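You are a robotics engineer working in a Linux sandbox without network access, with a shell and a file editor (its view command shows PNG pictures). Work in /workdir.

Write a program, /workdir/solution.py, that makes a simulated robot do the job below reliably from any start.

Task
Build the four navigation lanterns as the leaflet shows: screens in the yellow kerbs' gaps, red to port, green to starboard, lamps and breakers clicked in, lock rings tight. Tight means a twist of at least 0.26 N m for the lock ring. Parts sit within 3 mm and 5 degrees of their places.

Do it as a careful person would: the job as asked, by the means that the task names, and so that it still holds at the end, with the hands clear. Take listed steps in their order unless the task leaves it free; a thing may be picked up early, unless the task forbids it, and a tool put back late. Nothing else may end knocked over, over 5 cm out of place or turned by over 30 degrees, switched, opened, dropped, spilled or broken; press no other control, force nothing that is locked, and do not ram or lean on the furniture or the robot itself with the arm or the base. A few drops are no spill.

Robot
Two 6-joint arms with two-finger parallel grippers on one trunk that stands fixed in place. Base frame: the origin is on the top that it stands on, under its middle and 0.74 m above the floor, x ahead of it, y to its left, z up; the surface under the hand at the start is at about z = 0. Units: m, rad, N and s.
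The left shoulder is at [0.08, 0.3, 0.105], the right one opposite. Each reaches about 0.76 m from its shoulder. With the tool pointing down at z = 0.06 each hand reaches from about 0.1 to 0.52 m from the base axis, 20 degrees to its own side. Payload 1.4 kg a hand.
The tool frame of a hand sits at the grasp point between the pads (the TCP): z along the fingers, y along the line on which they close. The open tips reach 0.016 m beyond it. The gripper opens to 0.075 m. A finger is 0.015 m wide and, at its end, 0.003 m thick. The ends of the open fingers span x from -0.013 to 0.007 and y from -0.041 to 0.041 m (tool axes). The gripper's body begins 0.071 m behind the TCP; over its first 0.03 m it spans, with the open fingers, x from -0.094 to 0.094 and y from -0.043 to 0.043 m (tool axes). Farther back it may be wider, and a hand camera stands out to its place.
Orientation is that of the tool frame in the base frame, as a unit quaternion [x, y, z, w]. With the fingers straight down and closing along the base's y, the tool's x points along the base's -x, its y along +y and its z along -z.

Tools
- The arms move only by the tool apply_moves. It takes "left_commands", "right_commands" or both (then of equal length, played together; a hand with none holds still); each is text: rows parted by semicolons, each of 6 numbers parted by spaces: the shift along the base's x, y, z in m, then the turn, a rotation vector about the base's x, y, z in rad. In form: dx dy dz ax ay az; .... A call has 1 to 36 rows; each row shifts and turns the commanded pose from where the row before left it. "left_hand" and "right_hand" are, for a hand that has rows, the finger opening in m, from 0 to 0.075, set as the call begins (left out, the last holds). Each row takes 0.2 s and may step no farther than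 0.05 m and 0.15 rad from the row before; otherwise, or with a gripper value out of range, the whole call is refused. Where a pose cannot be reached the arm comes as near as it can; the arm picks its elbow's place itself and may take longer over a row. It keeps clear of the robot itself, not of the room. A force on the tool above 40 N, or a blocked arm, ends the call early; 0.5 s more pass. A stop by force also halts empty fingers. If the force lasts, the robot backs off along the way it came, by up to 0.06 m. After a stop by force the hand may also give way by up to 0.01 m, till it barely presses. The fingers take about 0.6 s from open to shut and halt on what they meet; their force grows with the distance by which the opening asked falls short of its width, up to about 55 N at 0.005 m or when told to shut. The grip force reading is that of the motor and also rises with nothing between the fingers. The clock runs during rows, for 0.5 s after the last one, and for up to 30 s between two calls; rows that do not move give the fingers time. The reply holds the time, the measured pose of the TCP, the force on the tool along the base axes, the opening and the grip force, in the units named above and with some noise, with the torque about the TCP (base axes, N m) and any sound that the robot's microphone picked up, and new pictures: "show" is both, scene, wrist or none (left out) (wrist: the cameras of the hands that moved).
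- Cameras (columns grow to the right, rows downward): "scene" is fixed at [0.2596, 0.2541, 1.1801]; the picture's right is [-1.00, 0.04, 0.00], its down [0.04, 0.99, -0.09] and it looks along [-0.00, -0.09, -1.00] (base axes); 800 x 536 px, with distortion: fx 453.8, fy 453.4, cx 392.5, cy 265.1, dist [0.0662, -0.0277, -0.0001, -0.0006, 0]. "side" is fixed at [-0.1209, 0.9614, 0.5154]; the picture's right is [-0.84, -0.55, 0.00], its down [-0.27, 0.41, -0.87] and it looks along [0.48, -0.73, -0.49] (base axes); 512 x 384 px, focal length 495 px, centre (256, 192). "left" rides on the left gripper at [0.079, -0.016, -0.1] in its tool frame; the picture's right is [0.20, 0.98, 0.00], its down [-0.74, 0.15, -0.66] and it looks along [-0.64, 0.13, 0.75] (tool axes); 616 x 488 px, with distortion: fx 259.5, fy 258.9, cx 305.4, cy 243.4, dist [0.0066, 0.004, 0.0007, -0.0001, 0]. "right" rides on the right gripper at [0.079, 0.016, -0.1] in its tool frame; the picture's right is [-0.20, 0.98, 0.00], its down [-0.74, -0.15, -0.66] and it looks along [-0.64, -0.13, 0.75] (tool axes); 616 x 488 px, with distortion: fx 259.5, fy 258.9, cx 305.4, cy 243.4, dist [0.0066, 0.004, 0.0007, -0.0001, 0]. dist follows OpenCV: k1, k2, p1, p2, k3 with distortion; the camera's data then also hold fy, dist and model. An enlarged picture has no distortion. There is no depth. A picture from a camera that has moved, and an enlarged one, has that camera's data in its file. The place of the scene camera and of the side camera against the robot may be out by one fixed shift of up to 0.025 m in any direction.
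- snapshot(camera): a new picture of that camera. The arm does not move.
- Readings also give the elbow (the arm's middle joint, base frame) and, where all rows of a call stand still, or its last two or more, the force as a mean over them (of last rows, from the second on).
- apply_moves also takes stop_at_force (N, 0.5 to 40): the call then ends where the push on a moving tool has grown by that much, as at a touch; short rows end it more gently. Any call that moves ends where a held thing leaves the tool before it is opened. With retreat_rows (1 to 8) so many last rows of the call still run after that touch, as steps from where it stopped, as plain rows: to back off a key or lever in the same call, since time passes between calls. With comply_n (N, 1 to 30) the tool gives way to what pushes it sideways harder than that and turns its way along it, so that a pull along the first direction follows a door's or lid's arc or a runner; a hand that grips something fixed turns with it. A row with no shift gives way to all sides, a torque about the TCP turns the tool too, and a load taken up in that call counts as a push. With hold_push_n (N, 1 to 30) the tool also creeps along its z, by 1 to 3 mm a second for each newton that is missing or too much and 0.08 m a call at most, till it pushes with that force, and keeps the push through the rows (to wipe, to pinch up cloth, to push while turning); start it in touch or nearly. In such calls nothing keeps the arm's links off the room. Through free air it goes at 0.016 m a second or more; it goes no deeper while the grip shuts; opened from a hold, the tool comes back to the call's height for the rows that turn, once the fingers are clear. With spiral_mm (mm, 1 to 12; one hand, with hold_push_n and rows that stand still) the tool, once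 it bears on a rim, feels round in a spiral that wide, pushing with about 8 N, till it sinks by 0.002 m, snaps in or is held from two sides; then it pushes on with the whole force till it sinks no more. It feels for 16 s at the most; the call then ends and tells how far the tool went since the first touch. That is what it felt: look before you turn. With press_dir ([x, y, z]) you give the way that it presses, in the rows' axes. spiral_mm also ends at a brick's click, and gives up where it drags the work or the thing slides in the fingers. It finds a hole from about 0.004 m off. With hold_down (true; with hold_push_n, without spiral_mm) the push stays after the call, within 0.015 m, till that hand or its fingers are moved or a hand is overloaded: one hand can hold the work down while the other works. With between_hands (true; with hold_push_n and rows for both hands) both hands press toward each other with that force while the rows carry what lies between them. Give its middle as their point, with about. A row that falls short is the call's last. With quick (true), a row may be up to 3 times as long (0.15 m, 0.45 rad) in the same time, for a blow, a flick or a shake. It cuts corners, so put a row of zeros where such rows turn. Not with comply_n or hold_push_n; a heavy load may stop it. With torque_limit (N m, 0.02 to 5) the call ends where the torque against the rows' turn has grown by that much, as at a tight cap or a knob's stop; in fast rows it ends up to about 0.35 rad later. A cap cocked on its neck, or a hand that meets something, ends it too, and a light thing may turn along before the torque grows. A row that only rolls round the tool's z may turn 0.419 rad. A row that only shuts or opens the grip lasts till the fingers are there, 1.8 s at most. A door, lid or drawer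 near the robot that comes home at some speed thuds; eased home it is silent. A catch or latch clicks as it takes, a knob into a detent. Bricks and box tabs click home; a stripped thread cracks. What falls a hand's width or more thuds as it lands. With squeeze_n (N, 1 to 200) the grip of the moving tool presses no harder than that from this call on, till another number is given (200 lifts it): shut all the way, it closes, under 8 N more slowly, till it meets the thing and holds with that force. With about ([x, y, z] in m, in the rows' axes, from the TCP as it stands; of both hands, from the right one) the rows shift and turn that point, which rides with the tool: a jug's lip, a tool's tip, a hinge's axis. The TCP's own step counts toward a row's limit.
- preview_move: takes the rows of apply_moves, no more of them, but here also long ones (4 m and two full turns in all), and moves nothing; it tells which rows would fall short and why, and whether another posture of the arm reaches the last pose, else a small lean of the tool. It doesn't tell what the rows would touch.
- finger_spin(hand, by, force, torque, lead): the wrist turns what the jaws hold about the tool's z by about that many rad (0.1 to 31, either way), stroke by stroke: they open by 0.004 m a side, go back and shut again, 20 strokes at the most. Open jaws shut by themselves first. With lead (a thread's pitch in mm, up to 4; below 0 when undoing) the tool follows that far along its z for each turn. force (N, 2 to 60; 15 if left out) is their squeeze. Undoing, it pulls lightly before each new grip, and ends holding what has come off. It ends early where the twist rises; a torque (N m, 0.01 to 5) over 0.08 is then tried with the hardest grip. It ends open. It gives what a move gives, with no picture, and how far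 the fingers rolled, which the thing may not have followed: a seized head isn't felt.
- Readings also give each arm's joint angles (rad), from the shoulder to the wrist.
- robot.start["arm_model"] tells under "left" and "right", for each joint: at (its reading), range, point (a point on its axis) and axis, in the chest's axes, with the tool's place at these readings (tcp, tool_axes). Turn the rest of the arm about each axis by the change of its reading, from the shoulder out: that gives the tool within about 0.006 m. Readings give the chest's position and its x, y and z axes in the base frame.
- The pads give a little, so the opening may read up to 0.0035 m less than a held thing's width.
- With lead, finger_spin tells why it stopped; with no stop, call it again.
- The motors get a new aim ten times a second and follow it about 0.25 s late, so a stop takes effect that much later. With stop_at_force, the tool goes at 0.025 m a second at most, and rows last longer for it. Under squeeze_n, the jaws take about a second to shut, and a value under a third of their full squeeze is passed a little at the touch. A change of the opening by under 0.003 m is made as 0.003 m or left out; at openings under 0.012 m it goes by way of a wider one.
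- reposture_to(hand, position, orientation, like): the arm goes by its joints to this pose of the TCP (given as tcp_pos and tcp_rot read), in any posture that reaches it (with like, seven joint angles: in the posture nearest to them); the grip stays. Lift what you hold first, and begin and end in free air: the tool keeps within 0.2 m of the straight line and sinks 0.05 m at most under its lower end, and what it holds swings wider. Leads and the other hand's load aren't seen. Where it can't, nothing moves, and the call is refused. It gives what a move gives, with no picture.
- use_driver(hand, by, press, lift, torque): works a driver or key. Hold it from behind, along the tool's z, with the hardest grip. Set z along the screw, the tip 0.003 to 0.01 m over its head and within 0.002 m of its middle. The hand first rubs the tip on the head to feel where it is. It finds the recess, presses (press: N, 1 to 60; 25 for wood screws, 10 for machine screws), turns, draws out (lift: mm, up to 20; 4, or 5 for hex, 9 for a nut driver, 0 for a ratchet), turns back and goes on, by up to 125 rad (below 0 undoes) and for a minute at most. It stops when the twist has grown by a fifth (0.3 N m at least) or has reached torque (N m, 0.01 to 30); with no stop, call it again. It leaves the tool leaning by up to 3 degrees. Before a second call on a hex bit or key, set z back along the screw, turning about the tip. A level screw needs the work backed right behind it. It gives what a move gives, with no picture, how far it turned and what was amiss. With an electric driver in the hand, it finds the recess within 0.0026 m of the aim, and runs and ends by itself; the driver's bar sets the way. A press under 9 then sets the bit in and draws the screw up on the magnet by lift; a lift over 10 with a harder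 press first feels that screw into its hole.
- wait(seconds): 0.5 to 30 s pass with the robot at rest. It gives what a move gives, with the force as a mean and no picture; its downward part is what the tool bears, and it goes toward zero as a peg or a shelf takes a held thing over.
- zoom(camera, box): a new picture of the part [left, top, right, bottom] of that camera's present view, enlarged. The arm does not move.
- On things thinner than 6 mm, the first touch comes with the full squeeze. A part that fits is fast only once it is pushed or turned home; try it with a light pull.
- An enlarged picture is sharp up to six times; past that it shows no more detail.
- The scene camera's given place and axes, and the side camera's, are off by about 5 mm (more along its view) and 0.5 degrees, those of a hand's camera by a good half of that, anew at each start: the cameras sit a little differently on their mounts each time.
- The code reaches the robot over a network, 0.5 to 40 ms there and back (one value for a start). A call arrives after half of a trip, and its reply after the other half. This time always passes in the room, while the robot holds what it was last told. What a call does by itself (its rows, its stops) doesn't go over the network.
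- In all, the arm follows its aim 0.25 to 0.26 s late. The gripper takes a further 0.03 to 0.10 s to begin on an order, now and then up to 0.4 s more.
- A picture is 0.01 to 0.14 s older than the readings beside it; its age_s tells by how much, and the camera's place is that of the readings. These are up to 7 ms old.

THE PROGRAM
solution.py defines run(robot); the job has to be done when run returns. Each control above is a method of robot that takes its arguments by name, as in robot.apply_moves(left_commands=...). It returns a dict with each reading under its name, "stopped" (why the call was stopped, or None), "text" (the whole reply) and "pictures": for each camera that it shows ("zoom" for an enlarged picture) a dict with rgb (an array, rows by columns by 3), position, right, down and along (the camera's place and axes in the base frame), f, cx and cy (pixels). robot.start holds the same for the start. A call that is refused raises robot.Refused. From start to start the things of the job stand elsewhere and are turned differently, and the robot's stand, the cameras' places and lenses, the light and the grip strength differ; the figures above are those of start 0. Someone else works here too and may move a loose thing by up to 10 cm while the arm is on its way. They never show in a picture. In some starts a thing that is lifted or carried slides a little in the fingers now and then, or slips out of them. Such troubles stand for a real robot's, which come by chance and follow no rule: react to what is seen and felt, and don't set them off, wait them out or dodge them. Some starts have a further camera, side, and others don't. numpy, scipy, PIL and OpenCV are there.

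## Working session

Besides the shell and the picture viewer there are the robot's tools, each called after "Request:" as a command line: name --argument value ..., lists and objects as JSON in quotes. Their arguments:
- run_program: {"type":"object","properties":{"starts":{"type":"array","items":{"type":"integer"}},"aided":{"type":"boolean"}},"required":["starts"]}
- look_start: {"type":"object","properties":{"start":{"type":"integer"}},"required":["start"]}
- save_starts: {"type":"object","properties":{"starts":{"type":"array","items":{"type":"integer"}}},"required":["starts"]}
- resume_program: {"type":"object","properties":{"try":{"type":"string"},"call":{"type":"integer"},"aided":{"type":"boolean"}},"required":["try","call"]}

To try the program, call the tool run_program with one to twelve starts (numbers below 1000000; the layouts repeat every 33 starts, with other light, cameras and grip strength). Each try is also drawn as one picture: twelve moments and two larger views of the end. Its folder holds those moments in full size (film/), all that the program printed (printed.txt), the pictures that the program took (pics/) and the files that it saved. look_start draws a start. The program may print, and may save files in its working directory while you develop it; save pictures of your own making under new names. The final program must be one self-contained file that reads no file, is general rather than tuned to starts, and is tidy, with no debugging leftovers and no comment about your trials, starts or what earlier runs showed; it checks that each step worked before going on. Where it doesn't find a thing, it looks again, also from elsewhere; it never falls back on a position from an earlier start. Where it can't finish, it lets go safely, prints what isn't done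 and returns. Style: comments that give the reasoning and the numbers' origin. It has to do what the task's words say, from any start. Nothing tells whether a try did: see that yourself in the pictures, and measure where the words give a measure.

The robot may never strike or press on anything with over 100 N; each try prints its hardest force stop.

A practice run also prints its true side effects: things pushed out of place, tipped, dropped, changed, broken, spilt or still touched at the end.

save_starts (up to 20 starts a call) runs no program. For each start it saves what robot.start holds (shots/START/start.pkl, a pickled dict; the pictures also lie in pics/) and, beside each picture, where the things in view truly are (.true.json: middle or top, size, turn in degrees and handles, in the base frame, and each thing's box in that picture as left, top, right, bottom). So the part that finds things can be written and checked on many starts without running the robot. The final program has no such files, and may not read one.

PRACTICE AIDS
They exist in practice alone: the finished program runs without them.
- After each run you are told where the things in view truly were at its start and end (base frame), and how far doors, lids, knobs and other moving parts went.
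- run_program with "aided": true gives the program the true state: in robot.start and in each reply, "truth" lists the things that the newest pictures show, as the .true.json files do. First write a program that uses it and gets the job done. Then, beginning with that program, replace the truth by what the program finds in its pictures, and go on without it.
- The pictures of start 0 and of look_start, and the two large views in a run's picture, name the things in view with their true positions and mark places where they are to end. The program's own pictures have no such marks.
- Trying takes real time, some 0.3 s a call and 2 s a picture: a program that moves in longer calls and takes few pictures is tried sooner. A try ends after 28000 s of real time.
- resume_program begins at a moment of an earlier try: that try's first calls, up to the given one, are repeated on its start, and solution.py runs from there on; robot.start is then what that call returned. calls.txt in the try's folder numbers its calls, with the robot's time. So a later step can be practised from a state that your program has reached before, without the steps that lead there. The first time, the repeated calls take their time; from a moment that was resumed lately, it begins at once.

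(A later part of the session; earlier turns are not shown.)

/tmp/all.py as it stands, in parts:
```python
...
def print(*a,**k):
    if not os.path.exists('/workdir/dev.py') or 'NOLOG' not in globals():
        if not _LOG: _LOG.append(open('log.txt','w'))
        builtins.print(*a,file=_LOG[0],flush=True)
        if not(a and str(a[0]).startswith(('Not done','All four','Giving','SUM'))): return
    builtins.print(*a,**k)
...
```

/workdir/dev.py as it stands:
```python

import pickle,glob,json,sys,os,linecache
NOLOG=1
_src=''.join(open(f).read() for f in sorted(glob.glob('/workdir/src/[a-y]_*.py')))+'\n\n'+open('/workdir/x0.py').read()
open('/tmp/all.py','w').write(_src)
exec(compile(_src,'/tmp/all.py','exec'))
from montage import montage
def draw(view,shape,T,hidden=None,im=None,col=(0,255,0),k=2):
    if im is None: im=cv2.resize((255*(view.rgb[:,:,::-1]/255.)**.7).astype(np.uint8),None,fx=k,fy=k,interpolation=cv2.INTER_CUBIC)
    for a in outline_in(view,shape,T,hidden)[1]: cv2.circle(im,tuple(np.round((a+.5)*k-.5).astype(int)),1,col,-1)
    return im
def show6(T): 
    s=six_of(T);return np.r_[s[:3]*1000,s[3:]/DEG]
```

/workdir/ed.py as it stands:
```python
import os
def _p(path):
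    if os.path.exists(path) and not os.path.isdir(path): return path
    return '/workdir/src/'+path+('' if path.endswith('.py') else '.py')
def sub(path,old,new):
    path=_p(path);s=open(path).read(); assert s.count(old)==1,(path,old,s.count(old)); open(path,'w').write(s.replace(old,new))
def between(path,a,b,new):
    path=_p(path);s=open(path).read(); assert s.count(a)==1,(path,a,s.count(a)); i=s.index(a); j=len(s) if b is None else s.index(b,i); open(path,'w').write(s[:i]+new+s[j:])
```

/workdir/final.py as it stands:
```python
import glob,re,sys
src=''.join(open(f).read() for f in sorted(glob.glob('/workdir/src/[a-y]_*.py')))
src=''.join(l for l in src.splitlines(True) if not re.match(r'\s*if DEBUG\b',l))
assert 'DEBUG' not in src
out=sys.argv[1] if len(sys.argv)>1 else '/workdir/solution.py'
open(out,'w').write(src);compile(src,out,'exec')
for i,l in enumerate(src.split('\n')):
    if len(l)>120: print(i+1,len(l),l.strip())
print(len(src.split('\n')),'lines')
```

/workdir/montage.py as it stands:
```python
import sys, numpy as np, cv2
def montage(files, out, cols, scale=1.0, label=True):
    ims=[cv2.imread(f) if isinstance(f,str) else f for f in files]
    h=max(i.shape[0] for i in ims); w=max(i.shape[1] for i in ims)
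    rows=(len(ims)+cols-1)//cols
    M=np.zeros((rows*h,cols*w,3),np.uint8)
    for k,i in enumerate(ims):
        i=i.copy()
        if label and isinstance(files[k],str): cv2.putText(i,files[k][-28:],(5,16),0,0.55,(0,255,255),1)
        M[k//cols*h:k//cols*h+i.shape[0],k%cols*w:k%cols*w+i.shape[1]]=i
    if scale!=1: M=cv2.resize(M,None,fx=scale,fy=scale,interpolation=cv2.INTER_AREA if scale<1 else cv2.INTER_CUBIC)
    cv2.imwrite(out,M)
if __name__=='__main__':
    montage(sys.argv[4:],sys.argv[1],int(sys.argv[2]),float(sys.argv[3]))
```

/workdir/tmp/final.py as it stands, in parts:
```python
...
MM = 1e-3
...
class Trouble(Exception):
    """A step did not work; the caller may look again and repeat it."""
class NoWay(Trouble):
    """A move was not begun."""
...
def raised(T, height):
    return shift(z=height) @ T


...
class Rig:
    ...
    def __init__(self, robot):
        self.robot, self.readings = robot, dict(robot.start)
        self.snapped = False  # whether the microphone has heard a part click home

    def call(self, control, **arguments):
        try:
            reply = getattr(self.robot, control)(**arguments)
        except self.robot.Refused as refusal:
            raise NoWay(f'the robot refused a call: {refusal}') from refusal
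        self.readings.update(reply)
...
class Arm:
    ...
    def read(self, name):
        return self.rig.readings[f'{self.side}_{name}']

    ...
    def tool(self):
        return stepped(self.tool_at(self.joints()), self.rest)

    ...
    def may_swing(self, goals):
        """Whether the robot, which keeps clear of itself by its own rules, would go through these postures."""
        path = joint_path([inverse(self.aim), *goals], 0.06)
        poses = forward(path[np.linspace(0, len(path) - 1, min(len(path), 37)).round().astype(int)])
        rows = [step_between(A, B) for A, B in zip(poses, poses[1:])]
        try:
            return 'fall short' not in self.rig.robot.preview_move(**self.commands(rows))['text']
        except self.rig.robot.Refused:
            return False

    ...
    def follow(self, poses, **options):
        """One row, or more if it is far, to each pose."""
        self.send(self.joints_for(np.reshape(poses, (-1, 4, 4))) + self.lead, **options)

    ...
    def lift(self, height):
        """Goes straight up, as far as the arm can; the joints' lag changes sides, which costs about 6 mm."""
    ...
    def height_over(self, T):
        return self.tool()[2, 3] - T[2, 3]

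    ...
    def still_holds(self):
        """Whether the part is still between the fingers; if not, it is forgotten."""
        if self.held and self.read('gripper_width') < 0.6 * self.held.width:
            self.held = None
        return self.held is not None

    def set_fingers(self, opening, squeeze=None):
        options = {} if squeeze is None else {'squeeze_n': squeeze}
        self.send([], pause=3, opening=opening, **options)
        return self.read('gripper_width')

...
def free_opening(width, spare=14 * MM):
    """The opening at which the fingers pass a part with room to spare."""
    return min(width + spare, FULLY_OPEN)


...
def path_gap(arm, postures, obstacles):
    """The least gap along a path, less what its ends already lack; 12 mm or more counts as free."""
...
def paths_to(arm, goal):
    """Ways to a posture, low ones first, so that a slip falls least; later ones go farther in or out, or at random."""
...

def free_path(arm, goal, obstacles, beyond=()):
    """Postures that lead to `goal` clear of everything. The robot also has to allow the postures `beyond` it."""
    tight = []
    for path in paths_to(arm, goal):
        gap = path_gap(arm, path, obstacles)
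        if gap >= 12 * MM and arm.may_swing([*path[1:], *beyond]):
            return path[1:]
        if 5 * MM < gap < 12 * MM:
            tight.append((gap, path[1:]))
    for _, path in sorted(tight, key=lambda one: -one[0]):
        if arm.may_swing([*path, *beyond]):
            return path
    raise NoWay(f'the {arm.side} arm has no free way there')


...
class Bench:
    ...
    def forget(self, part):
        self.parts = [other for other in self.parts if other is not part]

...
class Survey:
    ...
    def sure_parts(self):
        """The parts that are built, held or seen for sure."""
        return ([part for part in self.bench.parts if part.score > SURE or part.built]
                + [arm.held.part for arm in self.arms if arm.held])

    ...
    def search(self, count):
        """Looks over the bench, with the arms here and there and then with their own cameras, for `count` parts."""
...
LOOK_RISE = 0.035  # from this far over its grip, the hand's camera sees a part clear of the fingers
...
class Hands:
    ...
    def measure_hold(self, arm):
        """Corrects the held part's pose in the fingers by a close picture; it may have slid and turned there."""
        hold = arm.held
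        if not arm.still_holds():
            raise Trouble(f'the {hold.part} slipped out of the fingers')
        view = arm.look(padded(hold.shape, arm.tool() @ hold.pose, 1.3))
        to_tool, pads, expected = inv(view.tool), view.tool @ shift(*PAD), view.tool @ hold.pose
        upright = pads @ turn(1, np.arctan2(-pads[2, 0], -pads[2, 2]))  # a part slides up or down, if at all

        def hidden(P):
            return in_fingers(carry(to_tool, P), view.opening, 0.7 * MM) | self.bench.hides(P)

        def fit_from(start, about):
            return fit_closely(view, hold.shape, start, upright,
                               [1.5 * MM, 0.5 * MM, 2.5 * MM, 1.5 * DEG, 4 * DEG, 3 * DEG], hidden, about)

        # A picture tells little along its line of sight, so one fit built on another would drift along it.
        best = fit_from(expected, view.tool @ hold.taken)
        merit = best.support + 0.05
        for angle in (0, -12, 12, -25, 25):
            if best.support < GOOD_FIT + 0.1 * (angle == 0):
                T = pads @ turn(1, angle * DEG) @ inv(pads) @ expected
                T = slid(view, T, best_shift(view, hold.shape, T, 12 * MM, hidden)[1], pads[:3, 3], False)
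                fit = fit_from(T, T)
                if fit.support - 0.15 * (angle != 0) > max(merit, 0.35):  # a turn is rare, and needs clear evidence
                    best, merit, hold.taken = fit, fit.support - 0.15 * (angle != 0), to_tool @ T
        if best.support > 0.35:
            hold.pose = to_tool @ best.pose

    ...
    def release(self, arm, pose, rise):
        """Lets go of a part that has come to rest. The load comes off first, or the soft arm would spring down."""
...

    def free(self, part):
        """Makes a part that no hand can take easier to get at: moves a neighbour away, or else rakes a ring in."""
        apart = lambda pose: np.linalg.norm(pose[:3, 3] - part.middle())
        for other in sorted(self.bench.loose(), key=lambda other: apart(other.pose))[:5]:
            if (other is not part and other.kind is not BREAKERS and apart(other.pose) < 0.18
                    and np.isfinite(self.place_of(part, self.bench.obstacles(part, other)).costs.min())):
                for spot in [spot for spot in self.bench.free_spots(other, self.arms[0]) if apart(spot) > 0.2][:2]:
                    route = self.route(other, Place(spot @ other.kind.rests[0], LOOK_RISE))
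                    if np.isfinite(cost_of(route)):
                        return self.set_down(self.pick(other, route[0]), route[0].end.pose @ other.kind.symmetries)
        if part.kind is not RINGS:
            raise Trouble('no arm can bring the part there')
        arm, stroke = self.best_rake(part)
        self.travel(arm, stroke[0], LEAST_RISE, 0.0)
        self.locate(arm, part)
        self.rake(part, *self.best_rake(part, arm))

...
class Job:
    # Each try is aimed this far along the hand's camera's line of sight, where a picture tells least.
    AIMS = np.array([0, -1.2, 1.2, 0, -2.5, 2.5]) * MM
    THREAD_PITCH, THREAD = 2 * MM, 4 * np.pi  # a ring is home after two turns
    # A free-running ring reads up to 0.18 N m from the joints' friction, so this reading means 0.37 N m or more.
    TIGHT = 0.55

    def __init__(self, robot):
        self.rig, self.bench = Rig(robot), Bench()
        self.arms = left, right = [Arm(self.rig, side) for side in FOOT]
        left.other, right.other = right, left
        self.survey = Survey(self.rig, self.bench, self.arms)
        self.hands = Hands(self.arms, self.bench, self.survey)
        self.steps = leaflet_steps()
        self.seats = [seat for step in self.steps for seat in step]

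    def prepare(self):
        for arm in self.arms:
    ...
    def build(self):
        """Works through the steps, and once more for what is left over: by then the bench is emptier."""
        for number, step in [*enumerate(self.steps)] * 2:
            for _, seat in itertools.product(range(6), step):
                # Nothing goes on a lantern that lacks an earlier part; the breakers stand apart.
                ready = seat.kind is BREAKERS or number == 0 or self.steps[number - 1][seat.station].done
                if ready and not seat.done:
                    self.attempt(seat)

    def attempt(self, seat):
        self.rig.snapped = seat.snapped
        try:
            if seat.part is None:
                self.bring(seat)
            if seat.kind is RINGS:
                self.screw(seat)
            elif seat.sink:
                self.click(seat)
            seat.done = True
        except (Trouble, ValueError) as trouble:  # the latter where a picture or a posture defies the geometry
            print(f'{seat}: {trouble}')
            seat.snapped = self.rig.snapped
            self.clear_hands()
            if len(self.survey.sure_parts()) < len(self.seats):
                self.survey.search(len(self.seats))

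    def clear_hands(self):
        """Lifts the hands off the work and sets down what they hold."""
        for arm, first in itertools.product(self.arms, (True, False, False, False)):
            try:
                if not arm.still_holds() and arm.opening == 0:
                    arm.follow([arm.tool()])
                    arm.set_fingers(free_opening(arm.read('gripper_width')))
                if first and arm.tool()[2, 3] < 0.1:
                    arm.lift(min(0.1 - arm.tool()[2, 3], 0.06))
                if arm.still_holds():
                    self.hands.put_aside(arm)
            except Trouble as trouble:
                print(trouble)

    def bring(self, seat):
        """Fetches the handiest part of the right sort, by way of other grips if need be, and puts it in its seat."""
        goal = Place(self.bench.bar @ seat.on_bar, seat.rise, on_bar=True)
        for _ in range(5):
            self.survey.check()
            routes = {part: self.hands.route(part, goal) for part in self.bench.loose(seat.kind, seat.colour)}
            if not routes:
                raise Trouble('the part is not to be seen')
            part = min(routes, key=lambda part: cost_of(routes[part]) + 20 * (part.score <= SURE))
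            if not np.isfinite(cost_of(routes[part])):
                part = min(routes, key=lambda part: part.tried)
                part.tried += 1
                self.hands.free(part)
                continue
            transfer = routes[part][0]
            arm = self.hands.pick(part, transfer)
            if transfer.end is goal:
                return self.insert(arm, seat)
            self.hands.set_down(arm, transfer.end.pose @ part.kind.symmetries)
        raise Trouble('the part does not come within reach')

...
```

```bash
cd /workdir && ls runs | tail -30; for d in runs/025_* runs/026_*; do echo $d $(wc -l < $d/calls.txt) $(grep -c preview $d/calls.txt) $(tail -1 $d/calls.txt | cut -c1-60); done; grep -h "hold" runs/026_start146/printed.txt | head -80 | cut -c1-170
```

```text
023_start59
023_start61
024_start48
024_start53
024_start59
024_start85
025_start113
025_start114
025_start57
025_start58
025_start60
025_start62
025_start63
025_start64
025_start65
025_start86
025_start89
025_start92
026_start122
026_start146
026_start147
026_start33
026_start34
026_start35
026_start36
026_start37
026_start39
026_start40
026_start43
026_start84
runs/025_start113 1599 178 1599 2385.4 s apply_moves
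runs/025_start114 1527 160 1527 2338.9 s apply_moves
runs/025_start57 1328 131 1328 1985.8 s apply_moves
runs/025_start58 1517 173 1517 2235.6 s apply_moves
runs/025_start60 1367 142 1367 2046.8 s apply_moves
runs/025_start62 1360 137 1360 2028.2 s apply_moves
runs/025_start63 1337 135 1337 1981.9 s apply_moves
runs/025_start64 1523 213 1523 2185.4 s apply_moves
runs/025_start65 1427 141 1427 2099.5 s apply_moves
runs/025_start86 1364 140 1364 1987.1 s apply_moves
runs/025_start89 1421 151 1421 2162.5 s apply_moves
runs/025_start92 1341 123 1341 2024.5 s apply_moves
runs/026_start122 1376 130 1376 2067.2 s apply_moves
runs/026_start146 57107 54544 57107 7333.6 s preview_move
runs/026_start147 1488 148 1488 2262.8 s apply_moves
runs/026_start33 1391 141 1391 2070.9 s apply_moves
runs/026_start34 1366 194 1366 1922.1 s apply_moves
runs/026_start35 1432 138 1432 2147.6 s apply_moves
runs/026_start36 1419 150 1419 2153.3 s apply_moves
runs/026_start37 1283 130 1283 1869.0 s apply_moves
runs/026_start39 1507 172 1507 2128.2 s apply_moves
runs/026_start40 1382 142 1382 2085.3 s apply_moves
runs/026_start43 1461 135 1461 2178.2 s apply_moves
runs/026_start84 1309 128 1309 1914.9 s apply_moves
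```

```bash
cd /workdir && d=runs/026_start146; ls $d | head -150 | tr '\n' ' '; echo; grep -n "medium" $d/printed.txt | head -20 | cut -c1-200; python montage.py tmp/m.png 2 0.9 $d/fit099_locate.jpg $d/fit100_identify.jpg $d/fit098*.jpg $d/fit097*.jpg; grep -h " hold" runs/02[56]_start*/printed.txt | head -5
```

```text
calls.txt film film.png fit001_tips.jpg fit007_tips.jpg fit013_tips.jpg fit019_tips.jpg fit023_calib.jpg fit027_survey.jpg fit028.pkl fit028_locate.jpg fit029.pkl fit029_hold.jpg fit030.pkl fit030_locate.jpg fit031.pkl fit031_hold.jpg fit034.pkl fit034_hold.jpg fit035.pkl fit035_seated.jpg fit036.pkl fit036_seated.jpg fit037.pkl fit037_locate.jpg fit038.pkl fit038_hold.jpg fit039.pkl fit039_locate.jpg fit040.pkl fit040_hold.jpg fit041.pkl fit041_locate.jpg fit042.pkl fit042_hold.jpg fit045.pkl fit045_hold.jpg fit046.pkl fit046_seated.jpg fit047.pkl fit047_locate.jpg fit048.pkl fit048_hold.jpg fit049.pkl fit049_locate.jpg fit050.pkl fit050_hold.jpg fit051.pkl fit051_locate.jpg fit052.pkl fit052_hold.jpg fit055.pkl fit055_hold.jpg fit056.pkl fit056_seated.jpg fit057.pkl fit057_locate.jpg fit058.pkl fit058_hold.jpg fit059.pkl fit059_locate.jpg fit060.pkl fit060_hold.jpg fit061.pkl fit061_locate.jpg fit062.pkl fit062_hold.jpg fit063.pkl fit063_locate.jpg fit064.pkl fit064_hold.jpg fit067.pkl fit067_hold.jpg fit068.pkl fit068_seated.jpg fit071.pkl fit071_seated.jpg fit073.pkl fit073_seated.jpg fit075.pkl fit075_locate.jpg fit076.pkl fit076_hold.jpg fit078.pkl fit078_hold.jpg fit080.pkl fit080_hold.jpg fit082.pkl fit082_hold.jpg fit084.pkl fit084_hold.jpg fit086.pkl fit086_hold.jpg fit088.pkl fit088_hold.jpg fit089.pkl fit089_locate.jpg fit090.pkl fit090_hold.jpg fit091.pkl fit091_locate.jpg fit092.pkl fit092_hold.jpg fit095.pkl fit095_hold.jpg fit096.pkl fit096_seated.jpg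 fit097.pkl fit097_locate.jpg fit098.pkl fit098_hold.jpg fit099.pkl fit099_locate.jpg fit100_identify.jpg fit101_survey.jpg fit102_survey.jpg fit103_survey.jpg fit104_survey.jpg fit105_survey.jpg fit106_survey.jpg fit107_identify.jpg fit108_survey.jpg fit109_identify.jpg fit110_survey.jpg fit111_identify.jpg fit112_survey.jpg fit113_identify.jpg fit114_survey.jpg fit115_identify.jpg fit116_survey.jpg fit117_identify.jpg fit118_survey.jpg fit119_identify.jpg fit120_survey.jpg fit121_identify.jpg fit122_survey.jpg fit123_identify.jpg fit124_survey.jpg fit125_identify.jpg fit126_survey.jpg fit127.pkl fit127_locate.jpg fit128.pkl fit128_hold.jpg fit131.pkl fit131_hold.jpg fit132.pkl fit132_seated.jpg fit133.pkl fit133_locate.jpg 
```

```bash
cd /workdir && d=runs/026_start146; n=$(grep -n "== stern medium screen" $d/printed.txt | head -1 | cut -d: -f1); sed -n "$n,$((n+32))p" $d/printed.txt | cut -c1-230; echo ......; n=$(grep -n "== starboard breaker" $d/printed.txt | head -1 | cut -d: -f1); sed -n "$n,$((n+75))p" $d/printed.txt | cut -c1-200
```

```text
......sed: -e expression #1, char 1: unknown command: ','
sed: -e expression #1, char 1: unknown command: ','
```

```bash
cd /workdir && d=runs/026_start146; ls $d | grep -v '^fit' ; wc $d/printed.txt; head -5 $d/printed.txt | cut -c1-200; cat x0.py | head -80
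```

```text
calls.txt
film
film.png
log.txt
pics
printed.txt
solution.py
state.pkl
0 0 0 runs/026_start146/printed.txt
import pickle, time, os, traceback
np.set_printoptions(precision=1,suppress=True,linewidth=190,floatmode='fixed')
def s6(s): return np.r_[s[:3]/MM,s[3:]/DEG]
DEBUG=True
SHOWN=[0];JOB=[];CALLS=[0]
def note(tag,view,shape,fit,expected,hidden=None,keep=True,frame=None,more=''):
    SHOWN[0]+=1
    m=shift(*shape.middle) if hasattr(shape,'middle') else inv(expected)@view.tool
    if frame is None: d=step_between(expected@m,fit.pose@m)
    else: d=six_of(inv(frame)@fit.pose@inv(expected)@frame)
    print('  ',tag,f'#{SHOWN[0]} c{CALLS[0]}',round(fit.support,2),fit.count,s6(d),more)
    if keep:
        im=(255*(view.rgb[:,:,::-1]/255.)**.7).astype(np.uint8)
        for p in outline_in(view,shape,fit.pose,hidden)[1]: cv2.circle(im,tuple(np.round(p).astype(int)),1,(0,255,0),-1)
        cv2.imwrite(f'fit{SHOWN[0]:03d}_{tag}.jpg',im)
    if tag in('hold','seated','locate'):
        pickle.dump(dict(pose=view.pose,tool=view.tool,opening=view.opening,focal=view.focal,centre=view.centre,dist=view.dist,fit=fit.pose,expected=expected,call=CALLS[0],
            shape=[k for k,v in globals().items() if v is shape][0],jpg=cv2.imencode('.jpg',view.rgb,[cv2.IMWRITE_JPEG_QUALITY,95])[1]),open(f'fit{SHOWN[0]:03d}.pkl','wb'))
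def heard(reply):
    CALLS[0]+=1
    for l in reply['text'].split('\n'):
        if l.startswith(('heard','stopped')) or 'reach' in l: print(f'   !! c{CALLS[0]}',l[:200])
def route_note(part,R):
    print('  ',part,f'{part.score:.2f}',part.middle()/MM,[('LR'[t.arm],round(180-lean_of(t.takes)/DEG),round(180-lean_of(t.puts)/DEG),round(t.grip.width/MM),float(round(t.grip.doubt,1)),float(round(min(t.cost,999),1)),*map(int,t.end.pose[:2,3]/MM)) for t in R])
def survey_note(S,view,maps):
    SHOWN[0]+=1;P=S.bench.loose()
    print('   survey',f'#{SHOWN[0]} c{CALLS[0]}',view.camera,len(S.sure_parts()),len(S.bench.parts),[f'{p} {p.score:.2f}' for p in P if p.score<.68])
    im=view.rgb[:,:,::-1].copy();im[view.covered>0]//=2
    for p in P:
        for a in outline_in(view,p.shape,p.pose)[1]: cv2.circle(im,tuple(np.round(a).astype(int)),1,(0,255,0),-1)
        cv2.putText(im,f'{p.colour[:3]} {p.kind.name[:4]} {p.score:.2f}',tuple(np.round(view.project(p.middle())).astype(int)-40),0,len(im)/2300,(0,255,255),2)
    k=min(1,1400/im.shape[1]);cv2.imwrite(f'fit{SHOWN[0]:03d}_survey.jpg',cv2.resize(im,None,fx=k,fy=k,interpolation=cv2.INTER_AREA))
def dump(job,name='state.pkl'):
    b=job.bench;S=job.survey
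    pickle.dump(dict(bar=b.bar,parts=[(p.kind.name,p.colour,p.pose,p.score,p.built) for p in b.parts],leaflet=S.leaflet,seen=S.seen,wooden=S.wooden,strange=S.strange,correction=S.correction,
        arms=[(a.errors,a.mount,a.given_mount) for a in job.arms]),open(name,'wb'))
import builtins
_LOG=[]
def print(*a,**k):
    if not os.path.exists('/workdir/dev.py') or 'NOLOG' not in globals():
        if not _LOG: _LOG.append(open('log.txt','w'))
        builtins.print(*a,file=_LOG[0],flush=True)
        if not(a and str(a[0]).startswith(('Not done','All four','Giving','SUM'))): return
    builtins.print(*a,**k)
OFFSET=[np.zeros(2)]
def test_offset(seat): return OFFSET[0]
```

View /workdir/tmp/m.png

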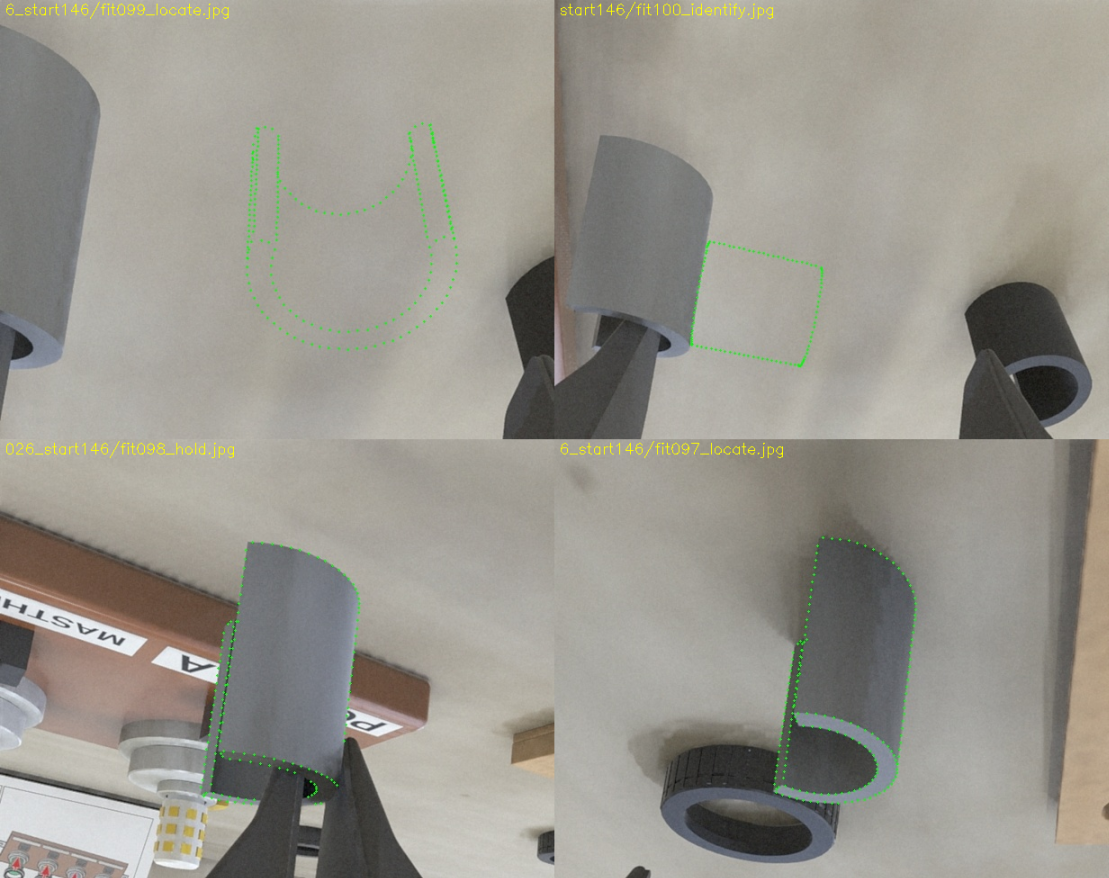

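```bash
cd /workdir && grep -E "screen [0-9.]+ \[.*, 7, " runs/02[2-6]_start*/log.txt | cut -c1-220; echo; python - <<'E'
import glob,re,numpy as np
rows=[]
for f in glob.glob('runs/02[56]_start*/log.txt'):
    cur=''
    for l in open(f):
        if l.startswith('== '): cur=' '.join(l.split()[2:-2])
        m=re.match(r'\s+hold #(\d+) c\d+ ([\d.]+) (\d+) \[(.*)\]',l)
        if m: rows.append((f[5:18],cur,int(m[1]),float(m[2]),int(m[3]),np.array(m[4].split(),float)))
for k in sorted({r[1] for r in rows}):
    c=np.array([r[4] for r in rows if r[1]==k and '146' not in r[0]]);s=np.array([r[3] for r in rows if r[1]==k and '146' not in r[0]])
    print(k,len(c),np.percentile(c,[0,1,5,50]),np.percentile(s,[0,1,5,50]))
for r in rows:
    if np.abs(r[5][3:]).max()>7 and not (r[4]==0): print(r[:5],r[5])
E
d=runs/026_start146; n=$(grep -n "== starboard breaker" $d/log.txt | head -1 | cut -d: -f1); sed -n "$n,$((n+22))p" $d/log.txt | cut -c1-160; grep -n "SCREEN\b.*=\|^FINGER\|^PAD" -A1 src/c_models.py src/a_base.py | cut -c1-170
```

```text
runs/023_start41/log.txt:   blue narrow screen 0.89 [172.8 304.7  18.0] [('L', 0, 0, 7, 2.0, 11.3, 368, 339), ('L', 6, 6, 31, 0.0, 7.6, 340, 100)]
runs/023_start47/log.txt:   grey medium screen 0.91 [624.9 412.5  18.0] [('L', 40, 40, 7, 2.0, 13.5, 304, 302), ('L', 6, 6, 34, 0.0, 7.4, 378, 124)]
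runs/023_start56/log.txt:   blue narrow screen 0.82 [488.2 703.2  18.0] [('L', 40, 40, 7, 2.0, 13.0, 401, 511), ('L', 0, 0, 31, 0.0, 7.6, 335, 285)]
runs/023_start56/log.txt:   black wide screen 0.89 [145.8 351.2  18.0] [('L', 15, 15, 7, 2.0, 12.1, 176, 31), ('L', 0, 0, 34, 0.0, 7.2, 336, 105)]
runs/023_start56/log.txt:   black wide screen 0.88 [145.8 351.2  18.0] [('L', 20, 20, 7, 2.0, 13.4, 167, 31), ('L', 0, 0, 34, 0.0, 7.2, 336, 105)]
runs/023_start56/log.txt:   black wide screen 0.90 [145.8 351.2  18.0] [('L', 35, 35, 7, 2.0, 13.3, 96, 88), ('L', 0, 0, 34, 0.0, 7.4, 336, 105)]
runs/023_start56/log.txt:   black wide screen 0.85 [142.7 344.7  18.0] [('L', 35, 35, 7, 2.0, 18.0, 92, 95), ('L', 0, 0, 34, 0.0, 7.7, 336, 105)]
runs/023_start56/log.txt:   black wide screen 0.78 [138.6 341.2  18.0] [('L', 45, 45, 7, 2.0, 21.3, 94, 88), ('L', 6, 6, 34, 0.0, 7.6, 336, 105)]
runs/023_start56/log.txt:   black wide screen 0.74 [138.1 337.7  18.0] [('L', 10, 10, 7, 2.0, 17.9, 177, 33), ('L', 0, 0, 34, 0.0, 7.2, 336, 105)]
runs/023_start56/log.txt:   black wide screen 0.75 [138.6 336.3  18.0] [('L', 15, 15, 7, 2.0, 18.3, 177, 33), ('L', 0, 0, 34, 0.0, 7.2, 336, 105)]
runs/023_start56/log.txt:   black wide screen 0.71 [138.1 337.7  18.0] [('L', 30, 30, 7, 2.0, 22.6, 96, 88), ('L', 0, 0, 34, 0.0, 7.4, 336, 105)]
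runs/025_start113/log.txt:   grey medium screen 0.88 [616.6 401.5  18.0] [('L', 40, 40, 7, 2.0, 13.5, 306, 305), ('L', 6, 6, 34, 0.0, 7.5, 368, 115)]
runs/025_start114/log.txt:   blue narrow screen 0.98 [-75.0  82.2  18.3] [('L', 5, 5, 7, 2.0, 11.8, 218, 0), ('R', 0, 0, 31, 0.0, 7.3, 371, -126)]
runs/025_start65/log.txt:   blue narrow screen 0.85 [349.3 794.4  18.0] [('L', 35, 35, 7, 2.0, 13.2, 169, 510), ('L', 0, 0, 31, 0.0, 7.6, 338, 295)]
runs/025_start65/log.txt:   black wide screen 0.87 [ 678.9 -400.8   18.0] [('R', 45, 45, 7, 2.0, 25.1, 259, -74), ('L', 6, 6, 34, 0.0, 7.8, 338, 115)]
runs/025_start89/log.txt:   blue narrow screen 0.91 [511.8 710.5  18.0] [('L', 40, 40, 7, 2.0, 13.0, 424, 515), ('L', 0, 0, 31, 0.0, 7.6, 355, 290)]
runs/025_start89/log.txt:   black wide screen 0.93 [164.8 358.6  18.0] [('L', 15, 15, 7, 2.0, 12.2, 193, 38), ('L', 0, 0, 34, 0.0, 7.2, 355, 110)]
runs/025_start89/log.txt:   black wide screen 0.93 [164.8 358.6  18.0] [('L', 20, 20, 7, 2.0, 13.8, 186, 38), ('L', 0, 0, 34, 0.0, 7.2, 355, 110)]
runs/025_start89/log.txt:   black wide screen 0.92 [164.8 358.6  18.0] [('L', 30, 30, 7, 2.0, 13.2, 175, 509), ('L', 0, 0, 34, 0.0, 8.2, 355, 110)]
runs/025_start89/log.txt:   black wide screen 0.92 [162.3 355.1  18.0] [('L', 40, 40, 7, 2.0, 14.4, 128, 67), ('L', 6, 6, 34, 0.0, 7.6, 355, 110)]
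runs/025_start89/log.txt:   black wide screen 0.92 [160.6 347.2  18.0] [('L', 35, 35, 7, 2.0, 20.8, 178, 505), ('L', 0, 0, 34, 0.0, 8.2, 355, 110)]
runs/025_start89/log.txt:   black wide screen 0.92 [156.8 350.8  18.0] [('L', 35, 35, 7, 2.0, 26.0, 176, 502), ('L', 0, 0, 34, 0.0, 8.4, 355, 110)]
runs/025_start89/log.txt:   black wide screen 0.91 [151.3 346.5  18.0] [('L', 40, 40, 7, 2.0, 37.4, 128, 67), ('L', 6, 6, 34, 0.0, 7.6, 355, 110)]
runs/025_start89/log.txt:   black wide screen 0.90 [149.3 337.3  18.0] [('L', 20, 20, 7, 2.0, 23.5, 131, 73), ('L', 0, 0, 34, 0.0, 7.7, 355, 110)]
runs/026_start122/log.txt:   blue narrow screen 0.84 [482.9 713.6  18.0] [('L', 40, 40, 7, 2.0, 13.0, 398, 517), ('L', 0, 0, 31, 0.0, 7.6, 329, 292)]
runs/026_start122/log.txt:   black wide screen 0.88 [139.5 359.0  18.0] [('L', 15, 15, 7, 2.0, 12.5, 169, 39), ('L', 0, 0, 34, 0.0, 7.2, 330, 112)]
runs/026_start146/log.txt:   grey medium screen 0.93 [624.3 417.0  18.0] [('L', 40, 40, 7, 2.0, 13.3, 357, 340), ('L', 6, 6, 34, 0.0, 7.5, 378, 129)]
runs/026_start147/log.txt:   blue narrow screen 0.99 [-60.4  68.3  17.5] [('L', 5, 5, 7, 2.0, 11.9, 234, -11), ('R', 0, 0, 31, 0.0, 7.3, 388, -135)]
runs/026_start35/log.txt:   blue narrow screen 0.84 [360.2 768.2  18.0] [('L', 35, 35, 7, 2.0, 12.4, 346, 625), ('L', 14, 14, 31, 0.0, 8.3, 330, 294)]

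breaker 188 [13. 26. 42. 62.] [0.72   0.7661 0.79   0.9   ]
lamp 341 [65. 68. 70. 94.] [0.46  0.784 0.87  0.95 ]
lens 195 [167.  168.  220.7 275. ] [0.65   0.7852 0.88   0.94  ]
lock ring 203 [125.   136.02 148.   270.  ] [0.78   0.8002 0.84   0.92  ]
medium screen 56 [130.  130.  135.  178.5] [0.58 0.69 0.8  0.91]
narrow screen 58 [76.   76.57 80.   85.  ] [0.8    0.8342 0.8985 0.95  ]
wide screen 106 [111.   125.05 131.   159.  ] [0.75   0.7505 0.7825 0.9   ]
('026_start36/l', 'narrow screen', 84, 0.95, 76) [ 0.2 -0.1  0.  -0.1 -0.6 11.2]
('025_start65/l', 'narrow screen', 91, 0.96, 105) [ -0.2  -0.1  -1.2  -6.    0.7 -11.6]
('025_start65/l', 'wide screen', 109, 0.93, 155) [ 0.6  0.6 -0.3  2.5  0.1 24.6]
('026_start122/', 'narrow screen', 76, 0.94, 111) [-2.1  1.1  3.8 -7.9  0.6 -7.1]
('025_start62/l', 'lamp', 59, 0.86, 84) [-0.5 -0.6  0.8  2.3  9.7  0.1]
('025_start58/l', 'lamp', 63, 0.97, 95) [-0.   0.4  1.1 -1.5  9.2 -0.3]
('026_start147/', 'narrow screen', 78, 0.99, 80) [ 0.1  1.  -0.5 -0.3 -0.1  7.2]
('026_start146/', 'breaker', 333, 0.52, 25) [-2.5 -5.5 -2.4  1.5 33.8 -3.6]
('026_start146/', 'breaker', 344, 0.75, 72) [  1.1   0.1   1.8   1.  -32.2  -1.8]
('025_start64/l', 'narrow screen', 104, 0.93, 86) [ -1.2  -0.2   0.3  -0.7  -0.5 -10. ]
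== starboard breaker t=3266 cpu=670
   purple breaker 0.76 [124.6 -22.4  22.3] [('R', 14, 14, 20, 0.0, 8.8, 275, 105)]
   locate #329 c1790 0.78 110 [-2.7  5.0 -1.9  0.1 -0.2  3.1] 
   at grip [ 0.5 -0.2  0.4  0.5 -0.2 -0.1]
   gripped 19.1 of 20.0 38.2
   hold #330 c1798 0.77 45 [-0.2  0.1  0.6  1.1  1.6  1.0] 
   sight #331 c1800 0.73 214 [ 1.6  0.5  0.3 -0.1 -0.1 -0.2] 
   over [ 0.6  0.3  2.1  0.1 -0.2 -0.1]
   down 1.5 [ 0.3 -0.2  4.2 -0.0 -0.0 -0.1]
   feel 0 [-0.1  1.1 -4.6 -0.2  0.4  0.0]
   down -3.0 [-0.1  0.2 -1.1 -0.0  0.3 -0.1]
   sight #332 c1809 0.68 181 [-0.1  0.4 -0.0  0.0 -0.0  0.1] 
   hold #333 c1810 0.52 25 [-2.5 -5.5 -2.4  1.5 33.8 -3.6] 
   in seat [ 13.2  -2.9   5.7 -21.7 -25.6   3.2]
   hold #334 c1812 0.73 21 [-0.1  5.4  3.3  0.4 -0.7  5.9] 
   sight #335 c1814 0.74 119 [ 0.0 -0.1 -0.8  0.1 -0.3 -0.2] 
   over [ 0.5  0.4  1.5  0.2 -0.2  0.2]
   down 1.5 [-2.7  1.1 10.4  0.6  0.6 -0.2]
   feel 0 [-2.5  0.8 -0.2  0.3  1.0 -0.1]
   feel 2 [-3.3  1.2 -1.3  0.1  1.0 -0.1]
   hold #336 c1824 0.0 0 [-0.0  0.0 -0.0  0.0  0.0  0.0] 
   sight #337 c1826 0.67 122 [ 0.2  0.6 -0.3 -0.2 -0.2 -0.3] 
   over [ 0.3  0.1  0.5  0.2  0.0 -0.1]
src/c_models.py:14:WIDE_SCREEN, MEDIUM_SCREEN, NARROW_SCREEN = (Shape(Tube(12.9, 16.85, 0, 36, half)) for half in (123.7, 112.5, 67.5))
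src/c_models.py-15-LENS = Shape(Tube(0, 24.1, 0, 2.6), Tube(0, 21, 2.6, 47.9, rims='t'), Tube(0, 19, 47.9, 50, rims='t'))
--
src/c_models.py:68:FINGER = np.array([(16, -3, 3), (-10, -22, 7), (-35, -44, 18), (-52, -75, 25), (-57, -94, 25), (-75, -94, 25)]) * MM
src/c_models.py:69:FINGER_FRONT = 7 * MM
src/c_models.py:70:PAD = np.array([2.0, 0.0, 12.0]) * MM  # the fingers toe in a little, so they grip here, close to the tips
src/c_models.py-71-FULLY_OPEN = 0.075
```

```bash
cd /workdir && d=runs/026_start146; n=$(grep -n "== stern medium screen" $d/log.txt | head -1 | cut -d: -f1); sed -n "$n,$((n+14))p" $d/log.txt | cut -c1-200; cat t69.py | head -40; cat dev.py | head -60
```

```text
== stern medium screen t=1059 cpu=125
   grey medium screen 0.93 [624.3 417.0  18.0] [('L', 40, 40, 7, 2.0, 13.3, 357, 340), ('L', 6, 6, 34, 0.0, 7.5, 378, 129)]
   locate #97 c568 0.96 186 [-0.2  1.6 -1.0 -0.2  0.1  3.2] 
   at grip [-0.5 -1.5  1.6  0.2  0.1  0.0]
   gripped 6.9 of 7.0 32.2
   hold #98 c575 0.97 156 [-0.2  0.2 -0.0 -0.8 -1.4 -2.0] 
   set down [ 1.1 -0.5 -0.2  0.2 -0.3  0.1]
   grey medium screen 1.00 [360.0 345.4  18.0] [('L', 6, 6, 34, 0.0, 7.5, 378, 129)]
   locate #99 c585 0.1 246 [-8.5  8.5  0.3  0.0 -0.0  1.5] 
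   identify #100 c587 0.27 106 [ 26.1   9.0 -24.2 101.1 -41.4 101.2] ('grey medium screen', array([360.0, 345.4,  18.0]), array([100.0,   0.1]))
   survey #101 c587 left 19 19 []
stern medium screen: the grey medium screen is not where it was
   survey #102 c599 scene 19 19 []
   !! c600 heard: thud, thud, thud
   survey #103 c610 scene 19 19 []
from t51 import *
def prep(run):
    job=run_job(run);b=job.bench
    for a in job.arms: a.parked=next(q for q in map(a.turned_out,(1,.8,.6,.4)) if b.has_room(a,q));a.reading=a.aim=forward(a.parked)
    return job
if __name__=='__main__':
    job=prep('runs/025_start113');H=job.hands;p=near(job,(718,421))
    job.bench.parts=[q for q in job.bench.parts if q is p or q.kind is BREAKERS]
    arm,st=H.best_rake(p);arm.reading=arm.aim=forward(arm.joints_for(raised(st[0],LEAST_RISE)));H.best_rake(p,arm)
    job=prep('runs/025_start89');H=job.hands;p=near(job,(164,358));b=job.bench
    route_note(p,H.route(p,Place(b.bar@job.steps[1][3].on_bar,.04,True)))
    P=H.place_of(p,b.obstacles(p));k=np.argsort(P.costs[0])[:12]
    for i in k:
        T=P.tools[0,i];print(round(P.costs[0,i],1),round(180-lean_of(T)/DEG),P.grips.width[i]/MM,T[:3,3]/MM,job.arms[0].joints_for(T)/DEG)

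import pickle,glob,json,sys,os,linecache
NOLOG=1
_src=''.join(open(f).read() for f in sorted(glob.glob('/workdir/src/[a-y]_*.py')))+'\n\n'+open('/workdir/x0.py').read()
open('/tmp/all.py','w').write(_src)
exec(compile(_src,'/tmp/all.py','exec'))
from montage import montage
def draw(view,shape,T,hidden=None,im=None,col=(0,255,0),k=2):
    if im is None: im=cv2.resize((255*(view.rgb[:,:,::-1]/255.)**.7).astype(np.uint8),None,fx=k,fy=k,interpolation=cv2.INTER_CUBIC)
    for a in outline_in(view,shape,T,hidden)[1]: cv2.circle(im,tuple(np.round((a+.5)*k-.5).astype(int)),1,col,-1)
    return im
def show6(T): 
    s=six_of(T);return np.r_[s[:3]*1000,s[3:]/DEG]
```

```bash
cd /workdir && python - <<'E'
import glob,collections
c=collections.Counter()
for f in glob.glob('runs/02[3-6]_start*/calls.txt'):
    if '146' in f: continue
    n=0
    for l in open(f):
        if 'preview' in l: n+=1
        else:
            if n>2: c[n]+=1
            n=0
print(sorted(c.items()))
E
d=runs/026_start146; n=$(grep -n "hold #344" $d/log.txt | head -1 | cut -d: -f1); sed -n "$n,$((n+32))p" $d/log.txt | cut -c1-220; grep -c "no free way" runs/02[56]*/log.txt | grep -v ":0"
```

```text
[(13, 1), (14, 1), (38, 1), (49, 1), (63, 1), (66, 1)]
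   hold #344 c1870 0.75 72 [  1.1   0.1   1.8   1.0 -32.2  -1.8] 
   !! c1874 stopped in row 4 (right hand): the force on the tool passed its limit at 40 N (the readings are from after the stop); the commanded pose is now the measured one
the right arm stopped: stopped in row 4 (right hand): the force on the tool passed its limit at 40 N (the readings are from after the stop); the commanded pose is now the measured one
the right arm has no free way there
the right arm has no free way there
the right arm has no free way there
the right arm has no free way there
the purple breaker is not held in a way that lets it be put there
the right arm has no free way there
the right arm has no free way there
the right arm has no free way there
the right arm has no free way there
the purple breaker is not held in a way that lets it be put there
the right arm has no free way there
the right arm has no free way there
the right arm has no free way there
the right arm has no free way there
the purple breaker is not held in a way that lets it be put there
   survey #345 c1884 scene 19 18 []
   lag left [-0.7  0.9 -1.3 -0.3  0.8  0.4]
   survey #346 c1894 scene 19 18 []
   survey #347 c1904 scene 19 18 []
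   survey #348 c1914 scene 19 18 []
   survey #349 c1924 scene 19 18 []
== starboard breaker t=3558 cpu=818
starboard breaker: the part is not to be seen
the right arm has no free way there
the right arm has no free way there
the right arm has no free way there
the right arm has no free way there
the purple breaker is not held in a way that lets it be put there
the right arm has no free way there
the right arm has no free way there
runs/026_start146/log.txt:216
runs/026_start147/log.txt:1
runs/026_start34/log.txt:1
```

```bash
cd /workdir && cat > tmp/e70.py <<'E'
from ed import *
between('e_plan','def free_path(arm, goal, obstacles, beyond=()):',None,'''def clear_paths(arm, goal, obstacles):
    """The ways to a posture that are free, and after them those that are tight, the roomiest first."""
    tight = []
    for path in paths_to(arm, goal):
        gap = path_gap(arm, path, obstacles)
        if gap >= 12 * MM:
            yield path[1:]
        elif gap > 5 * MM:
            tight.append((gap, path[1:]))
    for _, path in sorted(tight, key=lambda one: -one[0]):
        yield path


def free_path(arm, goal, obstacles, beyond=()):
    """Postures that lead to `goal` clear of everything. The robot also has to allow the postures `beyond` it."""
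    for refused, path in enumerate(clear_paths(arm, goal, obstacles)):
        # Ways that follow each other are much alike, so after many refusals only samples are put to the robot.
        if (refused < 14 or refused % 7 == 0) and arm.may_swing([*path, *beyond]):
            return path
    raise NoWay(f'the {arm.side} arm has no free way there')
''')
sub('d_arm','''        self.snapped = False  # whether the microphone has heard a part click home

    def call(self, control, **arguments):
        try:
''','''        self.snapped = False  # whether the microphone has heard a part click home
        self.calls = 0

    def call(self, control, **arguments):
        self.calls += 1
        try:
''')
sub('d_arm','''        try:
            return 'fall short' not in''','''        self.rig.calls += 1
        try:
            return 'fall short' not in''')
sub('h_hands','''                if fit.support - 0.15 * (angle != 0) > max(merit, 0.35):  # a turn is rare, and needs clear evidence
''','''                # A turn is rare and needs clear evidence; a part that is mostly hidden can be fitted to any edge.
                if fit.support - 0.15 * (angle != 0) > max(merit, 0.35) and fit.count > 40:
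''')
sub('h_hands','''    def free(self, part):''','''    def let_go(self, arm):
        """The last resort: lowers the held part right where it is, until the arm lags because something bears it."""
        part, at = arm.held.part, arm.tool()
        while at[2, 3] > 0.01 and arm.height_over(at) < arm.MOST_LAG:
            at = raised(at, -4 * MM)
            arm.follow([at], pause=1)
        self.release(arm, arm.tool() @ arm.held.pose, LOOK_RISE)
        self.bench.forget(part)  # it may not stay as it was held

    def free(self, part):''')
sub('i_job','''    TIGHT = 0.55
''','''    TIGHT = 0.55
    PATIENCE = 3300  # calls to the robot; twenty parts take about 70 each where nothing goes wrong
''')
sub('i_job','''        self.seats = [seat for step in self.steps for seat in step]
''','''        self.seats = [seat for step in self.steps for seat in step]
        self.vain_searches = 0
''')
sub('i_job','''            for _, seat in itertools.product(range(6), step):
''','''            self.vain_searches = 0
            for _, seat in itertools.product(range(6), step):
''')
sub('i_job','''                if ready and not seat.done:
                    self.attempt(seat)
''','''                if ready and not seat.done:
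                    if self.rig.calls > self.PATIENCE:
                        raise Trouble('too much has gone wrong')
                    self.attempt(seat)
''')
sub('i_job','''            if len(self.survey.sure_parts()) < len(self.seats):
                self.survey.search(len(self.seats))
''','''            if len(self.survey.sure_parts()) < len(self.seats) and self.vain_searches < 3:
                self.survey.search(len(self.seats))
                self.vain_searches += len(self.survey.sure_parts()) < len(self.seats)
''')
between('i_job','    def clear_hands(self):','    def bring(self, seat):','''    def clear_hands(self):
        """Lifts the hands off the work and sets down what they hold."""
        ways = [self.hands.put_aside] * 3 + [self.hands.let_go]
        for arm, (tries, get_rid) in itertools.product(self.arms, enumerate(ways)):
            try:
                if not arm.still_holds() and arm.opening == 0:
                    arm.follow([arm.tool()])
                    arm.set_fingers(free_opening(arm.read('gripper_width')))
                if (arm.held or not tries) and arm.tool()[2, 3] < 0.1:
                    arm.lift(min(0.1 - arm.tool()[2, 3], 0.06))
                if arm.still_holds():
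                    get_rid(arm)
            except Trouble as trouble:
                print(trouble)

''')
E
PYTHONPATH=. python tmp/e70.py && python final.py tmp/final.py && python -m pyflakes tmp/final.py; timeout 200 python t69.py 2>&1 | tail -16 | cut -c1-200; sed -n 1,30p t51.py
```

```text
2606 lines
   rake 5.9 left [695.6 413.3  16.2 601.3 331.4  19.9] [46.0 42.0 38.0 34.0 30.0 26.0 22.0] [  6.3  62.9  51.0  23.5   2.1 -85.3]
   rake 5.9 left [695.6 413.3  16.2 601.3 331.4  19.9] [46.0 42.0 38.0 34.0 30.0 26.0 22.0] [  6.3  62.9  51.0  23.5   2.1 -85.3]
   black wide screen 0.93 [164.8 358.6  18.0] [('L', 15, 15, 7, 2.0, 18.8, 355, 110)]
2.6 20 7.0 [174.1 357.0  45.1] [ 50.1  -5.2 135.2  69.0  -5.2  16.4]
2.6 20 7.0 [174.4 359.8  45.1] [ 56.2  -6.7 136.4  68.5  -7.0  22.1]
2.7 15 7.0 [173.8 356.3  44.4] [ 48.7 -10.6 137.4  67.3  -4.0  18.1]
2.8 15 7.0 [174.2 358.9  44.4] [ 54.3 -12.0 138.4  67.0  -5.4  24.4]
3.0 20 7.0 [174.0 362.5  45.1] [ 62.2  -8.8 138.0  68.0  -8.8  27.8]
3.2 10 7.0 [173.5 355.5  43.6] [ 47.0 -16.0 139.6  65.7  -2.5  20.1]
3.9 15 7.0 [174.1 361.7  44.4] [ 59.9 -13.9 139.7  66.7  -6.9  30.7]
3.9 10 7.0 [174.1 358.1  43.6] [ 52.1 -17.2 140.4  65.6  -3.6  26.9]
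4.2 20 7.0 [169.2 370.0  45.1] [  9.0 -10.8 139.9  67.7  12.5 -36.0]
4.4 5 7.0 [173.2 354.6  42.8] [ 45.0 -21.5 141.8  64.3  -0.8  22.3]
5.8 15 7.0 [168.4 370.3  44.4] [ 11.7 -15.8 141.3  66.6  10.2 -39.5]
5.8 20 7.0 [173.3 354.4  45.1] [ 44.0  -4.3 134.5  69.4  -3.3  10.7]
from t21 import *
import t21
def run_job(run):
    s=int(run.split('start')[-1]);job,st=setup(run,s);b=job.bench;S=job.survey;S.leaflet=st['leaflet']
    b.parts=[Part(KINDS[k],c,T,sc) for k,c,T,sc,_ in st['parts']]
    solid=lambda m:cv2.morphologyEx(cv2.morphologyEx(m.view(np.uint8),cv2.MORPH_CLOSE,np.ones((2,2))),cv2.MORPH_OPEN,np.ones((3,3))).view(bool)
    b.clutter=[Clutter(b.bar,solid(st['wooden']),.018),Clutter(b.bar,solid(st['strange']),.055)];b.unseen=Clutter(b.bar,~st['seen'],.055)
    b.fixtures=[Prism(b.bar@shift(WALL_X+.5),.5,1.5,0,-1,2),*(Prism(b.bar@shift(y=k*(SIDE_Y+.5)),1.5,.5,0,-1,2) for k in(-1,1)),Prism(S.leaflet@shift(.1),.104,LEAFLET.y+5*MM,0,-.01,LEAFLET.top+.01)]
    for a in job.arms:
        a.reading=a.aim=forward(a.parked);a.may_swing=lambda g:True
        def swing(goals,a=a,opening=None,**k):
            a.reading=a.aim=forward(goals[-1])
            if opening is not None: a.opening=opening
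        a.swing=swing;a.set_fingers=lambda o,s=None,a=a:setattr(a,'opening',o)
    return job
def near(job,xy): return min(job.bench.parts,key=lambda p:np.linalg.norm(p.middle()[:2]*1000-xy))
if __name__=='__main__':
    from t39 import plan_pic
    ims=[]
    for s,xy in((80,(700,300)),(81,(700,-230)),(81,(30,160)),(85,(145,337)),(108,(41,-167))):
        job=run_job(f'runs/021_start{s}');im,px=plan_pic(job,np.array(xy)/1000,.5,340);ims.append(im);p=near(job,xy);print(s,p,p.middle()/MM,heading_of(p.pose[:3,2])/DEG,[a.stand()[:3,3]/MM for a in job.arms])
    montage(ims,'tmp/m.jpg',5)
python3.13: No module named pyflakes
```

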